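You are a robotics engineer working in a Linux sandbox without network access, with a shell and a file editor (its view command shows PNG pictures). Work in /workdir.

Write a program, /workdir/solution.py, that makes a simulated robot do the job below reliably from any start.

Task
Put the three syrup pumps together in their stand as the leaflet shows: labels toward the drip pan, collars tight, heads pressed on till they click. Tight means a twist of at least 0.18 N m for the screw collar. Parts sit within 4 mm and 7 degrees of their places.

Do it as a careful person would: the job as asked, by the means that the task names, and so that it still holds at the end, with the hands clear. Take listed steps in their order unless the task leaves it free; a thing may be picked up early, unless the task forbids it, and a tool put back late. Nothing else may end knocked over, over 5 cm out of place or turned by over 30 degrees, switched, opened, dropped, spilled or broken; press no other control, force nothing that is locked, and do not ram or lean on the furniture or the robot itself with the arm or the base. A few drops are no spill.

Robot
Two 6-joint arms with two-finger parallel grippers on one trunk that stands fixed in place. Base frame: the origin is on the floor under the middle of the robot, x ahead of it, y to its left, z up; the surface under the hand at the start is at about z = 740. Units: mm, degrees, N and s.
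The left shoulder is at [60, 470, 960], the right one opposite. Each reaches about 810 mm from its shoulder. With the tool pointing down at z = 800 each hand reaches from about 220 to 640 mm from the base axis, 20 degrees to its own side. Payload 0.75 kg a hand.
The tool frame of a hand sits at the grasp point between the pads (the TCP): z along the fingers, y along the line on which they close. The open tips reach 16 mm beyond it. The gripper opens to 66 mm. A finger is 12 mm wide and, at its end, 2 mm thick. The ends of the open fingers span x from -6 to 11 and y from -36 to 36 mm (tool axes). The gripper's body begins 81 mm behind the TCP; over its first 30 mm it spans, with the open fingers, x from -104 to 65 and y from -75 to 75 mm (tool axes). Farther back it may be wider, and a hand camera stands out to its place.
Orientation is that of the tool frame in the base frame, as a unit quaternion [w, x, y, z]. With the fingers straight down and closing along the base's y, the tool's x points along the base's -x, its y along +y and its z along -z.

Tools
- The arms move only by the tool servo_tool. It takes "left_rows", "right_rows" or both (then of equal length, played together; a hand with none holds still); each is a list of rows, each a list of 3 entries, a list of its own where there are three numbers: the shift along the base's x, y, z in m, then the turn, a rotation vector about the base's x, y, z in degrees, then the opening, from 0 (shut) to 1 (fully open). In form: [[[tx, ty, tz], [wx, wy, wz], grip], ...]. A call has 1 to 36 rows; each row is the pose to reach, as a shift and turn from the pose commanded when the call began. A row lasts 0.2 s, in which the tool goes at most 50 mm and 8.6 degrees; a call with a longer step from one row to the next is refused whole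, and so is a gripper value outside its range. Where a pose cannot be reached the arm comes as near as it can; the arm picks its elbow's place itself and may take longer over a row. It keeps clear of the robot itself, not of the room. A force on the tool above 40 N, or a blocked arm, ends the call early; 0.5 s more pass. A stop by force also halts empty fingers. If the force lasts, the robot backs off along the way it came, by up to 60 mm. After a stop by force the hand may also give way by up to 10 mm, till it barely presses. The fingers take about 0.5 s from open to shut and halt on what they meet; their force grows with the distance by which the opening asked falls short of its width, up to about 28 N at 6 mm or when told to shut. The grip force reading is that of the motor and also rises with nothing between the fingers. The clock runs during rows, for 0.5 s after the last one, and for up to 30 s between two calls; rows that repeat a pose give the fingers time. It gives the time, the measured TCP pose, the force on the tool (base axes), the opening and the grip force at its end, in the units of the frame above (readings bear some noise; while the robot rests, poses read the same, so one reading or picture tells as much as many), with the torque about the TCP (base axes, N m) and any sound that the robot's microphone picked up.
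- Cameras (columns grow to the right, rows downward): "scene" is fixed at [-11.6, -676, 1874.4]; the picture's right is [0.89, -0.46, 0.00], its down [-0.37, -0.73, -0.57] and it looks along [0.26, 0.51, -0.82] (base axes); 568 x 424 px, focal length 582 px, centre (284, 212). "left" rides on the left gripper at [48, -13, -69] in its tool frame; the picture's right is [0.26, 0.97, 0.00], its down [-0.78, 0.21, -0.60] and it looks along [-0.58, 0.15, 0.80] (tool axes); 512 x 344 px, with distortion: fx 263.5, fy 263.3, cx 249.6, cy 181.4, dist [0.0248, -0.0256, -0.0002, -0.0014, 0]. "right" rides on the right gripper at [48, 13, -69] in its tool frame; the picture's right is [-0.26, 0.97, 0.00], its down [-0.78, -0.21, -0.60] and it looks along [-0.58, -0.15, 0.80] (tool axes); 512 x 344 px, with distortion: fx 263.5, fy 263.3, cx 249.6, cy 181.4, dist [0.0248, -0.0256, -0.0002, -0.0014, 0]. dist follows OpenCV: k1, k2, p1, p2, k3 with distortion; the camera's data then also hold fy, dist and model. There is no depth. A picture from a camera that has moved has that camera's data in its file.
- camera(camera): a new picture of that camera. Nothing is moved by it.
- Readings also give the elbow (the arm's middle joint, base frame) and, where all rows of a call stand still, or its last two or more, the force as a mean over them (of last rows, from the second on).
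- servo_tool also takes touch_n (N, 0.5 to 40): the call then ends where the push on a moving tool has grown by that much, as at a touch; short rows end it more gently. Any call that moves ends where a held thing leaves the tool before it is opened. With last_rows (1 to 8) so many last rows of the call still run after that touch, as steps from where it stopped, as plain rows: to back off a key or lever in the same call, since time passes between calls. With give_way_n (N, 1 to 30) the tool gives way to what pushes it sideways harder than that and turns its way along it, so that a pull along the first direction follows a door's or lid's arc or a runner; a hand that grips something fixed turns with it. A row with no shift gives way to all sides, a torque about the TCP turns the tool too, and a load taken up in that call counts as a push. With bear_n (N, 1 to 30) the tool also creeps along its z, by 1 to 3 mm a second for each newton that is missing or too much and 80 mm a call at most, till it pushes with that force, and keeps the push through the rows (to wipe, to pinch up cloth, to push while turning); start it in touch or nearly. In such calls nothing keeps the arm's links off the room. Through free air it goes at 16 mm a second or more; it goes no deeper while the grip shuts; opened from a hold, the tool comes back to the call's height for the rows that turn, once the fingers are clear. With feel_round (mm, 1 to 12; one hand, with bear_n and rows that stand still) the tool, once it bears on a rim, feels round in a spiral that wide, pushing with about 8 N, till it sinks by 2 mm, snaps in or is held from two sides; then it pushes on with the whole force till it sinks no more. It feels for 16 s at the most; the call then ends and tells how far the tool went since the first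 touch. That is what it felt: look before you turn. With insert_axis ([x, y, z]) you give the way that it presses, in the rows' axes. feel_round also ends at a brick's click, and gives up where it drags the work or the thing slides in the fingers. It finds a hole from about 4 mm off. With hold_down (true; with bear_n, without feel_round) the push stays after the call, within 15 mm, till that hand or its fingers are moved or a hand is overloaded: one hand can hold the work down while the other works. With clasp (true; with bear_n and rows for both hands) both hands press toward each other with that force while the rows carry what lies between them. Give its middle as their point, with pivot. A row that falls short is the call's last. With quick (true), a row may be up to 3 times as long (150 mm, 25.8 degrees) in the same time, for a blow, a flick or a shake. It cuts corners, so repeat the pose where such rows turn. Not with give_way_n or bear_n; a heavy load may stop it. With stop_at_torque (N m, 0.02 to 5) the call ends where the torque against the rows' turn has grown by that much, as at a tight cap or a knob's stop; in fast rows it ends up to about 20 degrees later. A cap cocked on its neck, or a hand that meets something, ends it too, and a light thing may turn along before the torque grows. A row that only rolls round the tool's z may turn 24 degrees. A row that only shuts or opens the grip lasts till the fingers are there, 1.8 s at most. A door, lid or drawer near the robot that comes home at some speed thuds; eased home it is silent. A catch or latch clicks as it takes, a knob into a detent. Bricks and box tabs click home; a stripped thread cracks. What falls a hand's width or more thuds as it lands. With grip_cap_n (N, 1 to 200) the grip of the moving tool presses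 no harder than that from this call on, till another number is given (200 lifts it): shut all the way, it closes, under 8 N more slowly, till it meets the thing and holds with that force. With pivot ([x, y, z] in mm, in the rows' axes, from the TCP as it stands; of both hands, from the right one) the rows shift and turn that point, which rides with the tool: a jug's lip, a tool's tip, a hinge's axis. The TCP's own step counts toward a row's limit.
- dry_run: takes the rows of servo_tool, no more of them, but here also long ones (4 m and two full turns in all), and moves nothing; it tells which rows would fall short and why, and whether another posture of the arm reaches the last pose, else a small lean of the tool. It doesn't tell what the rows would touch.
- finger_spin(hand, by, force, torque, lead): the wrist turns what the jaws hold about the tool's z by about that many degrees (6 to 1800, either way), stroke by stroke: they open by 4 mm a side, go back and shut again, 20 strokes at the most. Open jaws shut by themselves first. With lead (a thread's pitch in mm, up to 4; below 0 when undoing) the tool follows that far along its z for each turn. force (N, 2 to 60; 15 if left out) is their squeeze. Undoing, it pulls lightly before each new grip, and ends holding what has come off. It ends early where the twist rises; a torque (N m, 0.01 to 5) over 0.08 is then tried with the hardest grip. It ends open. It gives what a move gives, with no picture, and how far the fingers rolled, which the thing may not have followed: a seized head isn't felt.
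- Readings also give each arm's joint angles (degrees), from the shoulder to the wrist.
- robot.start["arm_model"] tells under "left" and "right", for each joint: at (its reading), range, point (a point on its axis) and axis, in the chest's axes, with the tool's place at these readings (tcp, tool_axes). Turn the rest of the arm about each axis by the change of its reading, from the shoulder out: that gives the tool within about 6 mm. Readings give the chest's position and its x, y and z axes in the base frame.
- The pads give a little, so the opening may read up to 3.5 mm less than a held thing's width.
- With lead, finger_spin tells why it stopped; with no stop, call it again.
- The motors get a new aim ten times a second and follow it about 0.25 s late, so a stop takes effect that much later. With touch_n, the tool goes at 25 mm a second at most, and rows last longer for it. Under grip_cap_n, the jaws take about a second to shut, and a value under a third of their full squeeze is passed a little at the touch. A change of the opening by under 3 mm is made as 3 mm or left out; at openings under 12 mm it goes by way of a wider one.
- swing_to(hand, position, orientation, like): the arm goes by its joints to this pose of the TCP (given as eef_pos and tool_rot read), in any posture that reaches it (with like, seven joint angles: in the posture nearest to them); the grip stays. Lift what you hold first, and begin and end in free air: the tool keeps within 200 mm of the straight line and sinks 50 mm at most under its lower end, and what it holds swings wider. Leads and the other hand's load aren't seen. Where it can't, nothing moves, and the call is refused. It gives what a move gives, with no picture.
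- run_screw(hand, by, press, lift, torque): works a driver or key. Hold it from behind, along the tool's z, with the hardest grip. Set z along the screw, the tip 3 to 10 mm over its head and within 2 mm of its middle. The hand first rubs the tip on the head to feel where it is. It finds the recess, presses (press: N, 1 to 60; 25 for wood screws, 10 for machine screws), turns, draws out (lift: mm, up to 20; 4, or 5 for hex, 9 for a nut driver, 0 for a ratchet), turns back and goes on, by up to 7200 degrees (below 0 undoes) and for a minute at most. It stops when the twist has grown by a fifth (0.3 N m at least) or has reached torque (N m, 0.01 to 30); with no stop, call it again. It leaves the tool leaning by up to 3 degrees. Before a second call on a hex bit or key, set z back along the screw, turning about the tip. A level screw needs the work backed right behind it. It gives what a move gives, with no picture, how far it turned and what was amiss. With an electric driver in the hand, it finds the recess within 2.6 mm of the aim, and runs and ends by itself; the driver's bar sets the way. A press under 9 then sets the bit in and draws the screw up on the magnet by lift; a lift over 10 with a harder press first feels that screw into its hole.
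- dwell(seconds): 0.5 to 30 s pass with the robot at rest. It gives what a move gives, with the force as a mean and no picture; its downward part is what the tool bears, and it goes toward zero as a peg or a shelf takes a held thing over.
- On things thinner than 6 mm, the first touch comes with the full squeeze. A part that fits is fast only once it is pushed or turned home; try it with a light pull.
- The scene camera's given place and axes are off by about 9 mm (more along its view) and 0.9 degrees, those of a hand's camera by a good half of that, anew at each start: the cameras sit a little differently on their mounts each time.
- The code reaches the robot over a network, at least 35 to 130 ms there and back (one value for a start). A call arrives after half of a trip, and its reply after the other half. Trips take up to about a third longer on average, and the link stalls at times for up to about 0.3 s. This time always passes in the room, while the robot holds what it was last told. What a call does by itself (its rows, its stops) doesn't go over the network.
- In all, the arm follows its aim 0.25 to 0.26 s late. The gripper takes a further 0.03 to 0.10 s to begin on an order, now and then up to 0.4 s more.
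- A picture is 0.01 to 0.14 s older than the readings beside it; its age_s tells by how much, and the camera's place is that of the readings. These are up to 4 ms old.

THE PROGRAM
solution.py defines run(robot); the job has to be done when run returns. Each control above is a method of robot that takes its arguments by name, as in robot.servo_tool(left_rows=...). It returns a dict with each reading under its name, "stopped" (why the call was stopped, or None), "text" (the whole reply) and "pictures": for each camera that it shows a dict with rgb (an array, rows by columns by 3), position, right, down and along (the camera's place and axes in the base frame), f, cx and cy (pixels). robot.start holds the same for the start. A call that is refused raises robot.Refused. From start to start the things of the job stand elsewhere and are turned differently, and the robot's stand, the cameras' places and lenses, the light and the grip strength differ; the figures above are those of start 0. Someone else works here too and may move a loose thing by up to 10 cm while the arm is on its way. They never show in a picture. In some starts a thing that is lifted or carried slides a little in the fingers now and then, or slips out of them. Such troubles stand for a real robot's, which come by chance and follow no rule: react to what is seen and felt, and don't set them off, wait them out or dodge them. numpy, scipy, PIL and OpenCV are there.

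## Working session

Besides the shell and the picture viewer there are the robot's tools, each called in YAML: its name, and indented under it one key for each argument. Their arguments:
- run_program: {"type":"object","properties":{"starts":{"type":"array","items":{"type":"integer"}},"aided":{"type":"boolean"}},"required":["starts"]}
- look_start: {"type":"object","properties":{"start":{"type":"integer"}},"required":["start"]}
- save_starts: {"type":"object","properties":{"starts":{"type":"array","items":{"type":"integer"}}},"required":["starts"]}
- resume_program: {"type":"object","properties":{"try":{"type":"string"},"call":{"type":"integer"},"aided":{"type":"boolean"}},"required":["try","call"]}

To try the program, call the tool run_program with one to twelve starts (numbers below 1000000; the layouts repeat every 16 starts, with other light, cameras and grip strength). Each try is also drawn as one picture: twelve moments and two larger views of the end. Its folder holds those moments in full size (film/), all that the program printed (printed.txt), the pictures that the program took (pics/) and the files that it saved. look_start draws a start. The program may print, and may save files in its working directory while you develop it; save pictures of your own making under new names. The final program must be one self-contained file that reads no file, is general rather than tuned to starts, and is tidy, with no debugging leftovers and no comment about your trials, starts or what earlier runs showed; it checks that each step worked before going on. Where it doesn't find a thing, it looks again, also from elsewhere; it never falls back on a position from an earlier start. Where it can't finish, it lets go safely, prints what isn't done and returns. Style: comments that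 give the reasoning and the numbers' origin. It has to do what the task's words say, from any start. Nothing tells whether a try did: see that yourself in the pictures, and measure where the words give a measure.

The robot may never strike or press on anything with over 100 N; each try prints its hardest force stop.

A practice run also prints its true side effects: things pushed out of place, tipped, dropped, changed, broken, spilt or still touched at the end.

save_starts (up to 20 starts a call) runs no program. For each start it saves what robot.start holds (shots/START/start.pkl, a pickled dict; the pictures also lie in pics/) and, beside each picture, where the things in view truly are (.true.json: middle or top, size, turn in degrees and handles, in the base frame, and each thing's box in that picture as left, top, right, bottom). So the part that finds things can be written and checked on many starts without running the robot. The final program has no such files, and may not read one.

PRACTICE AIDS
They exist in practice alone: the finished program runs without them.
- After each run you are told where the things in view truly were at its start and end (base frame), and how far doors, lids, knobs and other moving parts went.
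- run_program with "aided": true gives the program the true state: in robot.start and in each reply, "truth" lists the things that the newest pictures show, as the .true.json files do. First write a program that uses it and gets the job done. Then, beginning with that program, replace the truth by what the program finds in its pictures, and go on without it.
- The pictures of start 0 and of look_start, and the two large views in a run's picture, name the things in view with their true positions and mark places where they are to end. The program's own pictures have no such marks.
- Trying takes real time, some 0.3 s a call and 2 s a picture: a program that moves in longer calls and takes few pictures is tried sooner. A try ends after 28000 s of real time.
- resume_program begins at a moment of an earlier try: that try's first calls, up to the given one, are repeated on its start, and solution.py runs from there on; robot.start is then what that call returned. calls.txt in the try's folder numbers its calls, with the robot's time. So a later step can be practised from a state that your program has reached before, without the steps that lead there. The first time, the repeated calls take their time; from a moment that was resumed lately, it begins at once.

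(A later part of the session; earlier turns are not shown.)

View /workdir/dev/v.png

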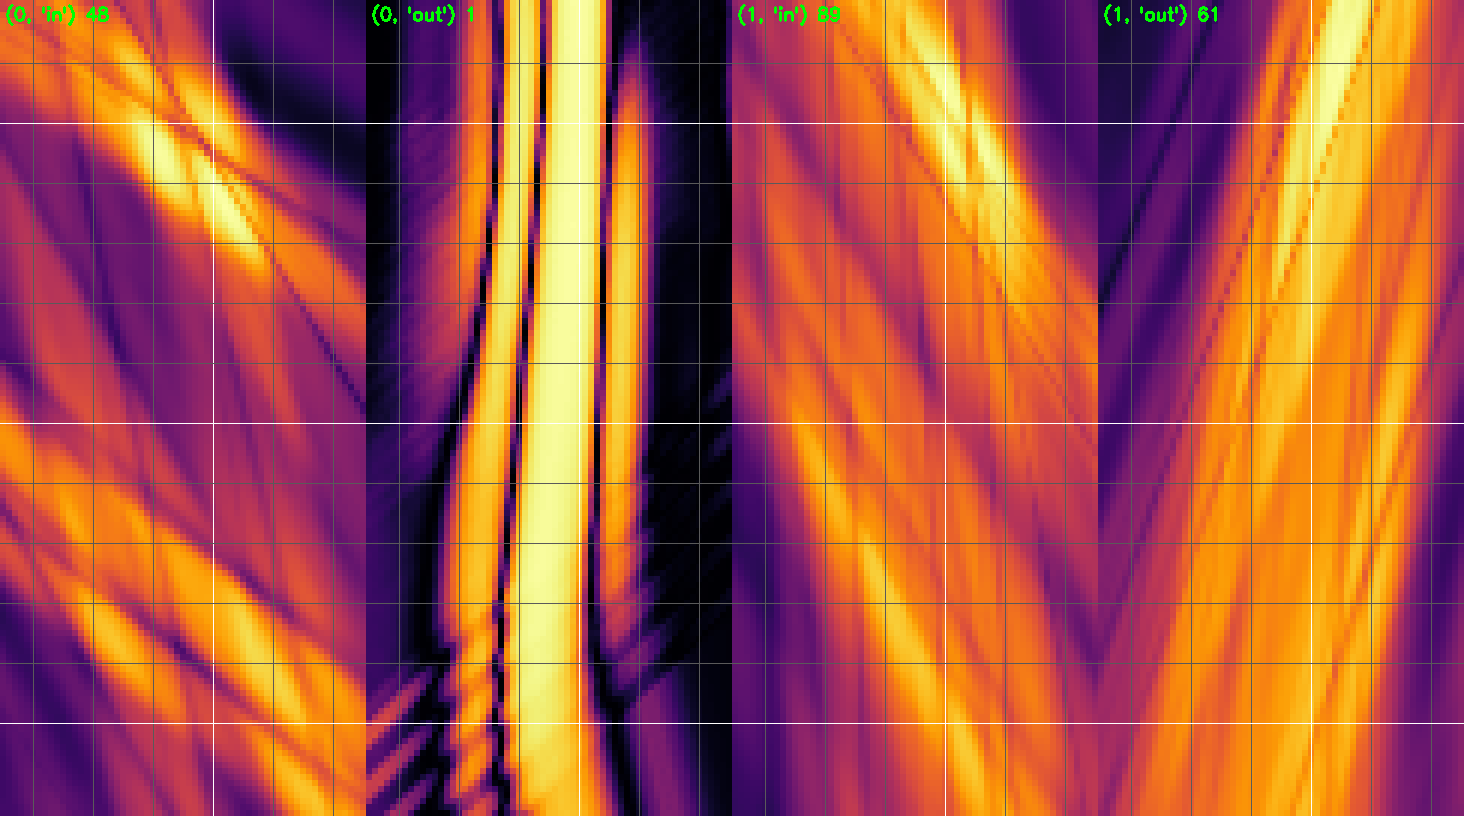

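```bash
cd /workdir/dev; wc -l src/*.py; cat build.sh; cat src/00_base.py src/10_kin.py src/20_shapes.py
```

```text
   104 src/00_base.py
    63 src/10_kin.py
   269 src/20_shapes.py
   197 src/30_view.py
   290 src/40_world.py
   139 src/45_find.py
   144 src/50_arm.py
    85 src/60_plan.py
    64 src/70_move.py
   189 src/72_look.py
   212 src/74_handle.py
   105 src/76_stand.py
   246 src/80_job.py
   105 src/90_dev.py
  2212 total
#!/bin/bash
cd /workdir; cat dev/src/[0-9]*.py "$@" > solution.py; python -c "compile(open('solution.py').read(),'s','exec')"
import itertools

import cv2
import numpy as np
from scipy.linalg import block_diag
from scipy.spatial.transform import Rotation

# --------------------------------------------------------------------------------------
# Poses: 4 x 4 matrices in mm; turns are rotation vectors in degrees
# --------------------------------------------------------------------------------------
UP = np.array([0., 0., 1.])


def rot(turn):
    return cv2.Rodrigues(np.radians(np.asarray(turn, float)))[0]


def turn_of(R):
    return np.degrees(Rotation.from_matrix(R[..., :3, :3]).as_rotvec())


def spin(axis, degrees):
    """Poses that turn about a coordinate axis (0, 1, 2), one for each angle."""
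    a = np.radians(np.asarray(degrees, float))
    T = np.zeros(a.shape + (4, 4)) + np.eye(4)
    i, j = (axis + 1) % 3, (axis + 2) % 3
    T[..., i, i] = T[..., j, j] = np.cos(a)
    T[..., j, i], T[..., i, j] = np.sin(a), -np.sin(a)
    return T


def frame(place=(0, 0, 0), R=None):
    T = np.eye(4)
    T[:3, 3] = place
    if R is not None:
        T[:3, :3] = R
    return T


def upright(x, y, z, yaw=0.):
    return frame((x, y, z)) @ spin(2, yaw)


def inv(T):
    return np.linalg.inv(T)


def app(T, points):
    return np.asarray(points, float) @ T[:3, :3].T + T[:3, 3]


def shifted(T, by):
    T = T.copy()
    T[..., :3, 3] += by
    return T


def raised(T, by):
    return shifted(T, UP * by)


def nudge(T, d):
    """The pose shifted by d[:3] and turned by d[3:] about its own origin (base axes)."""
    return frame(T[:3, 3] + d[:3], rot(d[3:]) @ T[:3, :3])


def gap(A, B):
    """What nudges B onto A."""
    return np.r_[A[:3, 3] - B[:3, 3], turn_of(A[:3, :3] @ B[:3, :3].T)]


def norm(v):
    return np.linalg.norm(v, axis=-1)


def unit(v):
    return v / np.maximum(norm(v), 1e-9)[..., None]


def wrap(degrees, period=360.):
    return (degrees + period / 2) % period - period / 2


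def yaw_of(T):
    return np.degrees(np.arctan2(T[..., 1, 0] - T[..., 0, 1], T[..., 0, 0] + T[..., 1, 1]))


def tilt_of(T):
    return np.degrees(np.arccos(np.clip(T[..., 2, 2], -1, 1)))


def lattice(*axes):
    return np.stack(np.meshgrid(*axes, indexing='ij'), -1).reshape(-1, len(axes))


def carry(offset):
    """How a small shift and turn about one point shows at a point that lies `offset` from it."""
    M = np.eye(6)
    M[:3, 3:] = np.radians(np.cross(np.eye(3), offset).T)
    return M


class Trouble(Exception):
    """A step did not work out; the caller looks again and tries anew, or gives up."""


# --------------------------------------------------------------------------------------
# Arm geometry
# --------------------------------------------------------------------------------------
class Linkage:
    """Waist, shoulder, elbow and a wrist whose three axes meet, as robot.start describes them.

    The left arm mirrors the right one; its signs are flipped so that one set of formulas serves.
    """
    JOINTS = [0, 1, 3, 4, 5, 6]     # the third of the seven readings is no joint

    def __init__(self, start, side):
        model = start['arm_model'][side]
        points = np.array(model['point'])[self.JOINTS]
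        way = np.sign(model['axis'][0][2])
        self.signs = np.array([way, 1, 1, way, 1, way])
        self.range = np.sort(np.array(model['range'])[self.JOINTS] * self.signs[:, None], axis=1)
        self.shoulder = points[1] + start['chest position']
        upper = points[2] - points[1]
        self.lengths = norm(np.array([upper, points[4] - points[2], model['tcp'] - points[4]]))
        heading = spin(2, way * model['at'][0])[:3, 0]
        self.crook = np.degrees(np.arctan2(upper @ heading, upper[2])) - model['at'][1]

    def forward(self, q):
        """Tool pose, and a point on each joint's axis with that axis."""
        waist = frame(self.shoulder) @ spin(2, q[0])
        elbow = waist @ spin(1, q[1] + self.crook) @ frame(UP * self.lengths[0]) @ spin(1, q[2] - self.crook)
        wrist = elbow @ frame(UP * self.lengths[1]) @ spin(2, q[3])
        tool = wrist @ spin(1, q[4]) @ spin(2, q[5]) @ frame(UP * self.lengths[2])
        links = np.array([waist, waist, elbow, wrist, wrist, tool])
        return tool, links[:, :3, 3], links[np.arange(6), :3, [2, 1, 1, 2, 1, 2]]

    def jacobian(self, q, at=None):
        """Shift (mm) and turn (degrees) of the hand at a point, per degree of each joint."""
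        tool, points, axes = self.forward(q)
        at = tool[:3, 3] if at is None else at
        return np.vstack([np.radians(np.cross(axes, at - points)).T, axes.T])

    def inverse(self, T):
        """Joint angles with the elbow up and the wrist bent down; a straight elbow if too far."""
        a, b, c = self.lengths
        w = T[..., :3, 3] - c * T[..., :3, 2] - self.shoulder
        q0 = np.degrees(np.arctan2(w[..., 1], w[..., 0]))
        bend = np.arccos(np.clip(((w * w).sum(-1) - a * a - b * b) / (2 * a * b), -1, 1))
        lean = np.arctan2(norm(w[..., :2]), w[..., 2]) - np.arctan2(b * np.sin(bend), a + b * np.cos(bend))
        q1, q2 = np.degrees(lean) - self.crook, np.degrees(bend) + self.crook
        W = spin(1, -q1 - q2) @ spin(2, -q0) @ T
        q3 = np.degrees(np.arctan2(W[..., 1, 2], W[..., 0, 2]))
        q5 = np.degrees(np.arctan2(W[..., 2, 1], -W[..., 2, 0]))
        return np.stack([q0, q1, q2, q3, tilt_of(W), q5], -1)

    def read(self, reply, side):
        """Joint angles from all readings together: each alone is rounded and a little noisy."""
        q = np.array(reply[side + '_joint angles'])[self.JOINTS] * self.signs
        tool, points, axes = self.forward(q)
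        w, x, y, z = reply[side + '_tool_rot']
        read = frame(reply[side + '_eef_pos'], Rotation.from_quat([x, y, z, w]).as_matrix())
        elbow = self.jacobian(q, points[2])[:3] * [1, 1, 0, 0, 0, 0]
        noise = np.repeat([.04, .04, .2, .06, .2], 3)
        A = np.vstack([np.eye(6), self.jacobian(q), elbow]) / noise[:, None]
        b = np.r_[np.zeros(6), gap(read, tool), reply[side + '_elbow'] - points[2]] / noise
        return q + np.linalg.lstsq(A, b, rcond=None)[0]


# --------------------------------------------------------------------------------------
# The parts: sizes in mm from close-up pictures, z from the foot, the front toward -y
# --------------------------------------------------------------------------------------
class Shape:
    """The edges that show in a picture, and the solids that hide things or stand in the way."""

    def __init__(self, step, crisp=1., round=False):
        """`step` is the spacing of the edge points, `crisp` the share of them that a picture usually shows."""
        self.step, self.crisp, self.round = step, crisp, round
        self.rows, self.boxes, self.cylinders = [], [], []

    def edge(self, points, along, radius=0., out=(0, 0, 0), side=0, faced=False):
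        """A rounded edge is given by its core line, its radius and the way that it faces."""
        ones = np.ones((len(points), 1))
        self.rows.append(np.c_[points, along * ones, out * ones, ones * [radius, side, faced, len(self.rows)]])

    def line(self, a, b, *rounding):
        a, b = np.array(a, float), np.array(b, float)
        n = max(2, int(norm(b - a) / self.step))
        self.edge(a + np.outer((np.arange(n) + .5) / n, b - a), unit(b - a), *rounding)

    def rod(self, a, b, radius):
        for side in (-1, 1):
            self.line(a, b, radius, (0, 0, 0), side)

    def ring(self, r, z, rounded=0., up=1):
        n = max(6, int(2 * r / self.step))
        for third in range(3):
            R = spin(2, (np.arange(n) / n + third) * 120)[:, :3, :3]
            self.edge(R @ [r - rounded, 0, z - up * rounded], R[:, :, 1], rounded, R @ unit(np.array([1., 0, up])))

    def rectangle(self, a, b, z, x=0, y=0, cut=0, rounded=0., out=1, up=1, faced=False):
        """A wall's top or foot. A faced one shows only while the wall does, as like meets like."""
        a, b, z = a - out * rounded, b - out * rounded, z - up * rounded
        for g in (-1, 1):
            for p, q, way in (((cut - a, g * b), (a - cut, g * b), (0, g)), ((g * a, cut - b), (g * a, b - cut), (g, 0))):
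                facing = unit(np.r_[np.multiply(way, out), 0 if faced else up])
                self.line(np.r_[p, z] + (x, y, 0), np.r_[q, z] + (x, y, 0), rounded, facing, 0, faced)

    def solid(self, a, b, z0, z1, x=0, y=0):
        self.boxes.append([[x - a, y - b, z0], [x + a, y + b, z1]])

    def posts(self, a, b, z0, z1, x=0, y=0):
        for g, h in ((-1, -1), (-1, 1), (1, -1), (1, 1)):
            self.line((x + g * a, y + h * b, z0), (x + g * a, y + h * b, z1))

    def block(self, a, b, z0, z1, x=0, y=0):
        self.solid(a, b, z0, z1, x, y)
        self.posts(a, b, z0, z1, x, y)
        self.rectangle(a, b, z0, x, y)
        self.rectangle(a, b, z1, x, y)

    def walls(self, a, b, thick, z0, z1, x=0, y=0):
        for g in (-1, 1):
            self.solid(thick / 2, b + thick, z0, z1, x + g * (a + thick / 2), y)
            self.solid(a + thick, thick / 2, z0, z1, x, y + g * (b + thick / 2))

    def column(self, r, z0, z1):
        self.cylinders.append((r, z0, z1))
        self.rod((0, 0, z0 + 1), (0, 0, z1 - 1), r)

    def done(self):
        self.rows = np.vstack(self.rows)
        self.boxes = np.array(self.boxes, float).reshape(-1, 2, 3)
        skin = [lattice(*(np.linspace(a, b, int((b - a) / 20) + 2) for a, b in box.T)) for box in self.boxes]
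        for r, z0, z1 in self.cylinders:
            rim = spin(2, np.arange(8) * 45)[:, :3, 0] * r
            skin += [rim + UP * z for z in np.linspace(z0, z1, int((z1 - z0) / 20) + 2)]
        self.skin = np.vstack(skin)     # points on the outside
        self.low, self.high = self.skin.min(0), self.skin.max(0)
        self.middle, self.reach = (self.low + self.high) / 2, norm(self.high - self.low) / 2
        return self

    def outline(self, eye):
        """Points on the edges that face the eye, their directions and the edge each belongs to."""
        core, along, out = self.rows[:, :3], self.rows[:, 3:6], self.rows[:, 6:9]
        radius, side, faced, group = self.rows[:, 9:].T
        sight = eye - core
        sight -= along * (sight * along).sum(1)[:, None]
        lean = (radius / np.maximum(norm(sight), radius + .1))[:, None]
        across = np.cross(along, unit(sight))
        across *= np.where(side, side, np.sign((across * out).sum(1)))[:, None]
        normal = lean * unit(sight) + np.sqrt(1 - lean ** 2) * across
        # A rounded edge is crisp where it is the silhouette; face on, only a tight one shows.
        rim = (side != 0) | ((normal * out).sum(1) > .7)
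        points = core + radius[:, None] * np.where(rim[:, None], normal, out)
        keep = (rim | (radius < 2)) & ((unit(sight) * out).sum(1) > 1.25 * faced - 1.01) & ~self.hides(eye, points)
        return points[keep], along[keep], group[keep].astype(int)

    def hides(self, eye, points, grown=-.3):
        """Which points lie behind the solids, as the eye sees them."""
        length = norm(points - eye)
        ray = (points - eye) / length[:, None]
        ray[np.abs(ray) < 1e-9] = 1e-9
        a, b = (self.boxes[:, 0, None] - grown - eye) / ray, (self.boxes[:, 1, None] + grown - eye) / ray
        spans = list(zip(np.minimum(a, b).max(2), np.maximum(a, b).min(2)))
        for r, z0, z1 in self.cylinders:
            A, B = (ray[:, :2] ** 2).sum(1), ray[:, :2] @ eye[:2]
            half = np.sqrt(np.maximum(B * B - A * (eye[:2] @ eye[:2] - (r + grown) ** 2), 0))
            a, b = (z0 - grown - eye[2]) / ray[:, 2], (z1 + grown - eye[2]) / ray[:, 2]
            spans.append((np.maximum((-B - half) / A, np.minimum(a, b)), np.minimum((half - B) / A, np.maximum(a, b))))
        return np.any([(near < far) & (near < length - 1.2) & (far > 0) for near, far in spans], axis=0)

    def distance(self, points):
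        """From each point to the nearest solid; negative inside."""
        flat = norm(points[..., :2])
        overs = [np.maximum(low - points, points - high) for low, high in self.boxes]
        overs += [np.stack([flat - r, np.maximum(z0 - points[..., 2], points[..., 2] - z1)], -1)
                  for r, z0, z1 in self.cylinders]
        return np.min([norm(np.maximum(o, 0)) + np.minimum(o.max(-1), 0) for o in overs], axis=0)


TABLE, BOARD = 740., 750.       # heights of the table and of the work board on it
FLOOR, RIM = 8., 34.            # the stand's plate, and the top of its pockets
POCKETS = [(-78, 30), (0, 30), (78, 30)]
PAN_PLACE = (0, -36)
NECK, FLANGE = 90., 76.         # a pump hangs in the neck by the underside of its flange
# Above the bottle's foot: a collar that rests on the thread, one that is tight, a head that has clicked on.
COLLAR_LOOSE, COLLAR_TIGHT, HEAD_ON = 83., 77., 112.


def stand_shape():
    s = Shape(5., .93)
    s.solid(119.5, 69.5, .5, FLOOR - .5)
    s.rectangle(120, 70, FLOOR, cut=2, rounded=1.5)
    s.rectangle(120, 70, 0, cut=2, rounded=1.5, up=-1)
    for x, y in POCKETS:
        s.walls(25.9, 25.9, 5.8, FLOOR, 33.6, x, y)
        s.rectangle(25.7, 25.7, 33.7, x, y)
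        s.rectangle(31.8, 31.8, 33.7, x, y)
        s.posts(31.6, 31.6, FLOOR, RIM, x, y)
    s.walls(96, 24.9, 4.6, FLOOR, 13, *PAN_PLACE)
    for z in (8.4, 13.1):
        s.rectangle(95.9, 24.8, z, *PAN_PLACE, out=-1, faced=True)
        s.rectangle(100.7, 29.6, z, *PAN_PLACE, faced=True)
    return s.done()


def bottle_shape():
    s = Shape(2.5, .85)
    r, half, shoulder = 4., 25., 70.
    a = half - r
    s.solid(half - 1, half - 1, 1, shoulder - 1)
    for R in spin(2, [0, 90, 180, 270])[:, :3, :3]:
        s.line(R @ [a, a, r], R @ [a, a, shoulder - r], r, R @ [.707, .707, 0])
        s.line(R @ [a, -a, r], R @ [a, a, r], r, R @ [.707, 0, -.707])
        s.line(R @ [a, -a, shoulder - r], R @ [a, a, shoulder - r], r, R @ [.707, 0, .707])
    s.cylinders.append((13, shoulder, NECK))
    s.rod((0, 0, 74), (0, 0, 88), 13.9)     # over the thread
    s.ring(13.1, NECK)
    s.ring(8.2, NECK)
    return s.done()


def pan_shape():
    s = Shape(4., .85)
    s.solid(95, 23.5, 0, 1)
    s.walls(94, 22.7, 1, 0, 19.6)
    s.rectangle(94.8, 23.3, 19.8, cut=4)
    s.rectangle(95, 23.4, .3, cut=4)
    return s.done()


def grate_shape():
    s = Shape(3., .88)
    s.solid(90, 19.7, 0, 11.5)
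    s.posts(90, 19.7, 0, 11.5)
    s.rectangle(90, 19.7, 11.5)
    for y in (-19.7, 19.7):
        s.line((-90, y, .7), (90, y, .7))
    s.solid(13.6, 5.1, 11.5, 27.8)
    s.posts(13.7, 5.2, 12, 27)
    s.rectangle(14, 5.5, 28.2, rounded=1.6)
    return s.done()


def pump_shape():
    s = Shape(1.5, .65, round=True)
    s.column(3.1, 0, 58)
    s.column(7.2, 63, FLANGE)
    s.ring(7.3, 63)
    s.cylinders.append((12.8, FLANGE, 78))
    s.ring(12.9, 78.1)
    s.column(6.9, 78, 92)
    s.ring(5.5, 94.3)
    s.column(3.5, 94, 108)
    s.ring(3.5, 108, .4)
    return s.done()


def rack_shape():
    s = Shape(4., .75)
    s.block(85, 22, 76, 84)
    s.block(85, 30, 0, 3.5)
    for x in (-81, 81):
        s.solid(4, 22, 4, 76, x)
        s.posts(4, 22, 4, 76, x)
    return s.done()


def collar_shape():
    s = Shape(1.5, .8, round=True)
    s.column(17.9, 0, 18)
    s.ring(18, 0)
    s.ring(17.8, 18)
    s.ring(7.3, 18.4)
    s.ring(14.3, -.4)
    return s.done()


def head_shape():
    s = Shape(1.5, .97)
    s.cylinders += [(12.2, 0, 19.5), (10.5, 19.5, 21.8)]
    s.rod((0, 0, 1), (0, 0, 19), 12.2)
    s.ring(12.2, 0)
    s.ring(12.2, 22, 2.8)
    s.rod((0, -14, 17.1), (0, -44, 17.4), 2.7)
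    s.rod((0, -46.5, 15.8), (0, -50, 11.3), 2.6)
    s.solid(2, 20, 15, 19, 0, -32)
    return s.done()


def board_shape():
    s = Shape(10., .8)
    s.solid(150, 400, -10, 0)
    s.rectangle(150, 400, 0)
    return s.done()


SHAPES = {'stand': stand_shape(), 'bottle': bottle_shape(), 'pan': pan_shape(), 'grate': grate_shape(),
          'pump': pump_shape(), 'rack': rack_shape(), 'collar': collar_shape(), 'head': head_shape(),
          'board': board_shape()}

# The leaflet leans on an easel just behind the board. It is only kept clear of, with room to spare.
EASEL = Shape(100.)
EASEL.block(5, 260, 0, 300)
EASEL.done()
EASEL_PLACE = frame((185, 0, -10)) @ spin(1, 25)

# The fingers in the tool frame: a wedge that thickens from its tip up.
TIP = 14.66
SECTIONS = np.array([   # height over the tip; x from, to; y from, to (outward from the pad)
    [0, -1.8, 7.97, .05, 2.47],
    [20, -8.8, 12.1, 1.9, 10.9],
    [42, -16.6, 16.6, 4., 20.2],
    [64, -24.3, 24., 6., 26.],
    [80, -30., 28., 7.5, 36.]])


def finger_edges(width):
    """The three crisp edges of each finger, which tie the camera to the fingertips."""
    s = Shape(1.5)
    (_, back, front, inner, outer), (h, back2, front2, inner2, outer2) = SECTIONS[[0, 2]]
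    for g in (-1, 1):
        def at(x, y, height):
            return x, g * (width / 2 + y), TIP - height
        s.line(at(back + 1, inner, 0), at(front - 1, inner, 0))
        s.line(at(front, outer, 0), at(front2, outer2, h))
        s.line(at(back, inner, 0), at(back2, inner2, h))
    s.solid(1, 1, -200, -199)
    return s.done()


def finger_sections(width):
    """Corners of the fingers' cross-sections: finger, section, corner, xyz."""
    return np.array([[[(x, g * (width / 2 + y), TIP - h) for x in (x0, x1) for y in (y0, y1)]
                      for h, x0, x1, y0, y1 in SECTIONS] for g in (-1, 1)])
```

```bash
cd /workdir/dev; cat src/30_view.py
```

```text
# --------------------------------------------------------------------------------------
# Fitting a shape to one picture
# --------------------------------------------------------------------------------------
FAINT = .03     # a step of 3 % in brightness per pixel counts as half an edge; grain stays below


def edge_field(logged, faint=FAINT):
    """Edge strength (0 to 1) times cosine and sine of twice the edge's angle, for each pixel."""
    gx, gy = (cv2.Sobel(logged, cv2.CV_32F, *order, scale=1 / 8) for order in ((1, 0), (0, 1)))
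    ones = np.ones((1, 3), np.float32)
    xx, yy, xy = (cv2.transform(product, ones) for product in (gx * gx, gy * gy, gx * gy))
    total = xx + yy + faint ** 2
    return cv2.merge([(xx - yy) / total, 2 * xy / total])


def doubled(normal):
    return np.c_[normal[:, 0] ** 2 - normal[:, 1] ** 2, 2 * normal[:, 0] * normal[:, 1]].astype(np.float32)


def pick(image, x, y):
    return cv2.remap(image, x.astype(np.float32), y.astype(np.float32), cv2.INTER_LINEAR,
                     borderMode=cv2.BORDER_REPLICATE)


def camera_pose(picture):
    axes = np.array([picture['right'], picture['down'], picture['along']]).T
    return frame(picture['position'], Rotation.from_matrix(axes).as_matrix())


class View:
    """One picture from a hand, with the joint angles and the opening at which it was taken."""

    def __init__(self, picture, side, q, width):
        self.side, self.q, self.width = side, q, width
        self.K = np.array([[picture['f'], 0, picture['cx']], [0, picture.get('fy', picture['f']), picture['cy']],
                           [0, 0, 1]])
        self.rgb = cv2.undistort(picture['rgb'], self.K, np.array(picture.get('dist', np.zeros(5)), float))
        # In logarithms an edge counts by its contrast, whatever the light; 40 keeps dark grain small.
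        self.logged = np.log(cv2.GaussianBlur(self.rgb.astype(np.float32), (0, 0), .6) + 40)
        self.field = None
        self.mask()

    def mask(self, mount=None):
        """Leave out the picture's border and, given the camera's pose on the hand, the fingers."""
        self.free = np.zeros(self.rgb.shape[:2], np.uint8)
        self.free[5:-5, 5:-5] = 1
        for finger in [] if mount is None else finger_sections(self.width):
            for pair in zip(finger, finger[1:]):
                hull = cv2.convexHull(np.round(self.project(mount, np.vstack(pair))).astype(np.int32))
                cv2.fillConvexPoly(self.free, hull, 0)
                cv2.polylines(self.free, [hull], True, 0, 8)

    def project(self, camera, points):
        p = (points - camera[:3, 3]) @ camera[:3, :3]
        return p[:, :2] / np.maximum(p[:, 2:], 5) * np.diag(self.K)[:2] + self.K[:2, 2]

    def shows(self, camera, points):
        u, v = np.clip(np.round(self.project(camera, points)), 0, np.array(self.free.shape[::-1]) - 1).astype(int).T
        return (self.free[v, u] > 0) & ((points - camera[:3, 3]) @ camera[:3, 2] > 20)

    def unhidden(self, camera, points, others):
        seen = self.shows(camera, points)
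        for shape, pose in others:
            back = inv(pose)
            if seen.any():
                seen[seen] = ~shape.hides(app(back, camera[:3, 3]), app(back, points[seen]), grown=.7)
        return seen

    def colours(self, camera, points):
        u = self.project(camera, points)
        return pick(self.rgb, u[:, :1], u[:, 1:])[:, 0].astype(float)

    def steps(self, u, normal, span):
        """Offset along the normal, and strength, of the likeliest edge near each point."""
        reach = int(2 * span + 2)
        k = np.arange(-reach - 1, reach + 1.1, .5)
        lines = u[:, None] + normal[:, None] * k[:, None]
        aside = (normal[:, ::-1] * [1.5, -1.5])[:, None]
        profile = sum(pick(self.logged, *np.moveaxis(lines + g * aside, -1, 0)) for g in (-1, 0, 1)) / 3
        slope = norm(profile[:, 3:] - profile[:, :-3]) / 1.5
        before, at, after = slope[:, :-2], slope[:, 1:-1], slope[:, 2:]
        offset = k[2:-3] + .25 + .25 * np.clip((after - before) / np.maximum(2 * at - after - before, 1e-6), -1, 1)
        strength = ((at >= before) & (at > after)) * at ** 2 / (at ** 2 + FAINT ** 2)
        best = np.arange(len(u)), (strength / (1 + (offset / span) ** 2)).argmax(1)
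        return offset[best], strength[best]


class Fit:
    """Where a shape lies in a view, given a guess of its pose and that guess's covariance.

    `move` nudges the guess onto the picture; `weight` and `pull` are the picture's own part
    of the normal equations; `share` of the `count` visible edge points lie on an edge.
    """

    def __init__(self, view, camera, shape, pose, cover, others=()):
        self.view, self.camera, self.shape, self.pose, self.others = view, camera, shape, pose, others
        self.cover, self.move, self.share, self.count, self.seen, self.doubt = cover, np.zeros(6), 0., 0, 0., 0.
        if not self.choose():
            return
        self.doubt = doubt = self.pixels(cover)
        if doubt > 2.5:
            self.move = search([self], cover)
        stiff = np.linalg.inv(cover)
        for span, anew in ((3., doubt > 2.5), (2., False), (1.4, doubt > 1), (1., False), (.8, False)):
            if anew and not self.choose():
                return
            self.align(stiff, span)

    @property
    def grade(self):
        """About 1 where the thing is, about a half where it is not."""
        return self.share / self.shape.crisp

    @property
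    def good(self):
        """The wider the search was, the more edges match by chance."""
        return self.grade > .66 + .2 * np.clip((self.doubt - 3) / 12, 0, 1)

    def choose(self):
        """Take up to 300 of the edge points that can be seen at the present pose."""
        pose = nudge(self.pose, self.move)
        points, along, group = self.shape.outline(app(inv(pose), self.camera[:3, 3]))
        seen = np.flatnonzero(self.view.unhidden(self.camera, app(pose, points), self.others))
        self.seen = len(seen) / max(len(points), 1)
        seen = seen[::len(seen) // 300 + 1]
        self.points, self.along, self.group, self.count = points[seen], along[seen], group[seen], len(seen)
        if self.count < 15:
            self.count = 0
            return False
        self.place()
        return True

    def place(self):
        """Where the points fall in the picture, and how they move there with the pose."""
        pose = nudge(self.pose, self.move)
        world = app(pose, self.points)
        self.u = self.view.project(self.camera, world)
        tangent = unit(self.view.project(self.camera, app(pose, self.points + .2 * self.along)) - self.u)
        self.normal = tangent[:, ::-1] * [1, -1]
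        R = self.camera[:3, :3]
        p = (world - self.camera[:3, 3]) @ R
        self.scale = self.view.K[0, 0] / p[:, 2]
        slide = (R.T[:2] - (p[:, :2] / p[:, 2:])[..., None] * R[:, 2]) * self.scale[:, None, None]
        swing = np.radians(np.cross((world - pose[:3, 3])[:, None], slide))
        swing -= self.shape.round * (swing @ pose[:3, 2:3]) * pose[:3, 2]       # a round thing's spin does not show
        self.motion = np.concatenate([slide, swing], axis=2)

    def pixels(self, cover):
        """How far the points may be off in the picture, for this covariance of the pose."""
        return np.sqrt(np.einsum('nai,ij,naj->', self.motion, cover, self.motion) / self.count)

    def scores(self, moves, blur):
        """For each move, how well the points would lie on a blurred edge picture."""
        view, few = self.view, slice(None, None, self.count // 120 + 1)
        if view.field is None:
            view.field = edge_field(view.logged) * view.free[..., None]
        u = self.u[few] + ((moves - self.move) @ self.motion[few].reshape(-1, 6).T).reshape(len(moves), -1, 2)
        found = pick(cv2.GaussianBlur(view.field, (0, 0), blur), u[..., 0], u[..., 1])
        return (found * doubled(self.normal[few])).sum(2).mean(1)

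    def align(self, stiff, span):
        offset, strength = self.view.steps(self.u, self.normal, span)
        J = np.einsum('na,nai->ni', self.normal, self.motion)
        offset = offset + J @ self.move
        for _ in range(3):
            miss = offset - J @ self.move
            trust = strength / (1 + (miss / (.7 * span)) ** 2)
            # All points of one edge share its errors: 0.3 px in the picture, 0.12 mm in the model.
            company = np.bincount(self.group, trust)[self.group]
            w = trust / (.5 ** 2 + company * (.3 ** 2 + (.12 * self.scale) ** 2))
            self.weight, self.pull = J.T @ (J * w[:, None]), J.T @ (w * offset)
            self.move = np.linalg.solve(self.weight + stiff, self.pull)
        self.hit = strength * (np.abs(offset - J @ self.move) < .8 + .25 * self.scale)
        self.share = self.hit.mean()
        self.place()


def search(fits, cover):
    """The move that suits some fits of one thing best: many are tried, then ever more finely round the best."""
    rng, root = np.random.default_rng(0), np.linalg.cholesky(cover).T
    doubts, shares = np.array([(fit.pixels(cover), fit.seen) for fit in fits]).T
    best, spread = np.zeros((1, 6)), 1.3
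    while True:
        count = 3000 if doubts.max() * spread > 8 or len(fits) > 1 else 600
        tries = np.vstack([best, best[rng.integers(len(best), size=count)] + spread * rng.standard_normal((count, 6))])
        scores = [fit.scores(tries @ root, np.clip(doubt * spread / 7, 1., 4.)) for fit, doubt in zip(fits, doubts)]
        best = tries[np.argsort(.002 * (tries ** 2).sum(1) - shares @ scores / shares.sum())[:12 * len(fits)]]
        if doubts.max() * spread < 3 / len(fits):
            return best[0] @ root
        spread /= 2.5 ** (1 / len(fits))


def joint_grade(fits):
    """A little of nothing is counted in, so that a glimpse alone never convinces."""
    return sum(fit.grade * fit.seen for fit in fits) / (sum(fit.seen for fit in fits) + .1)
```

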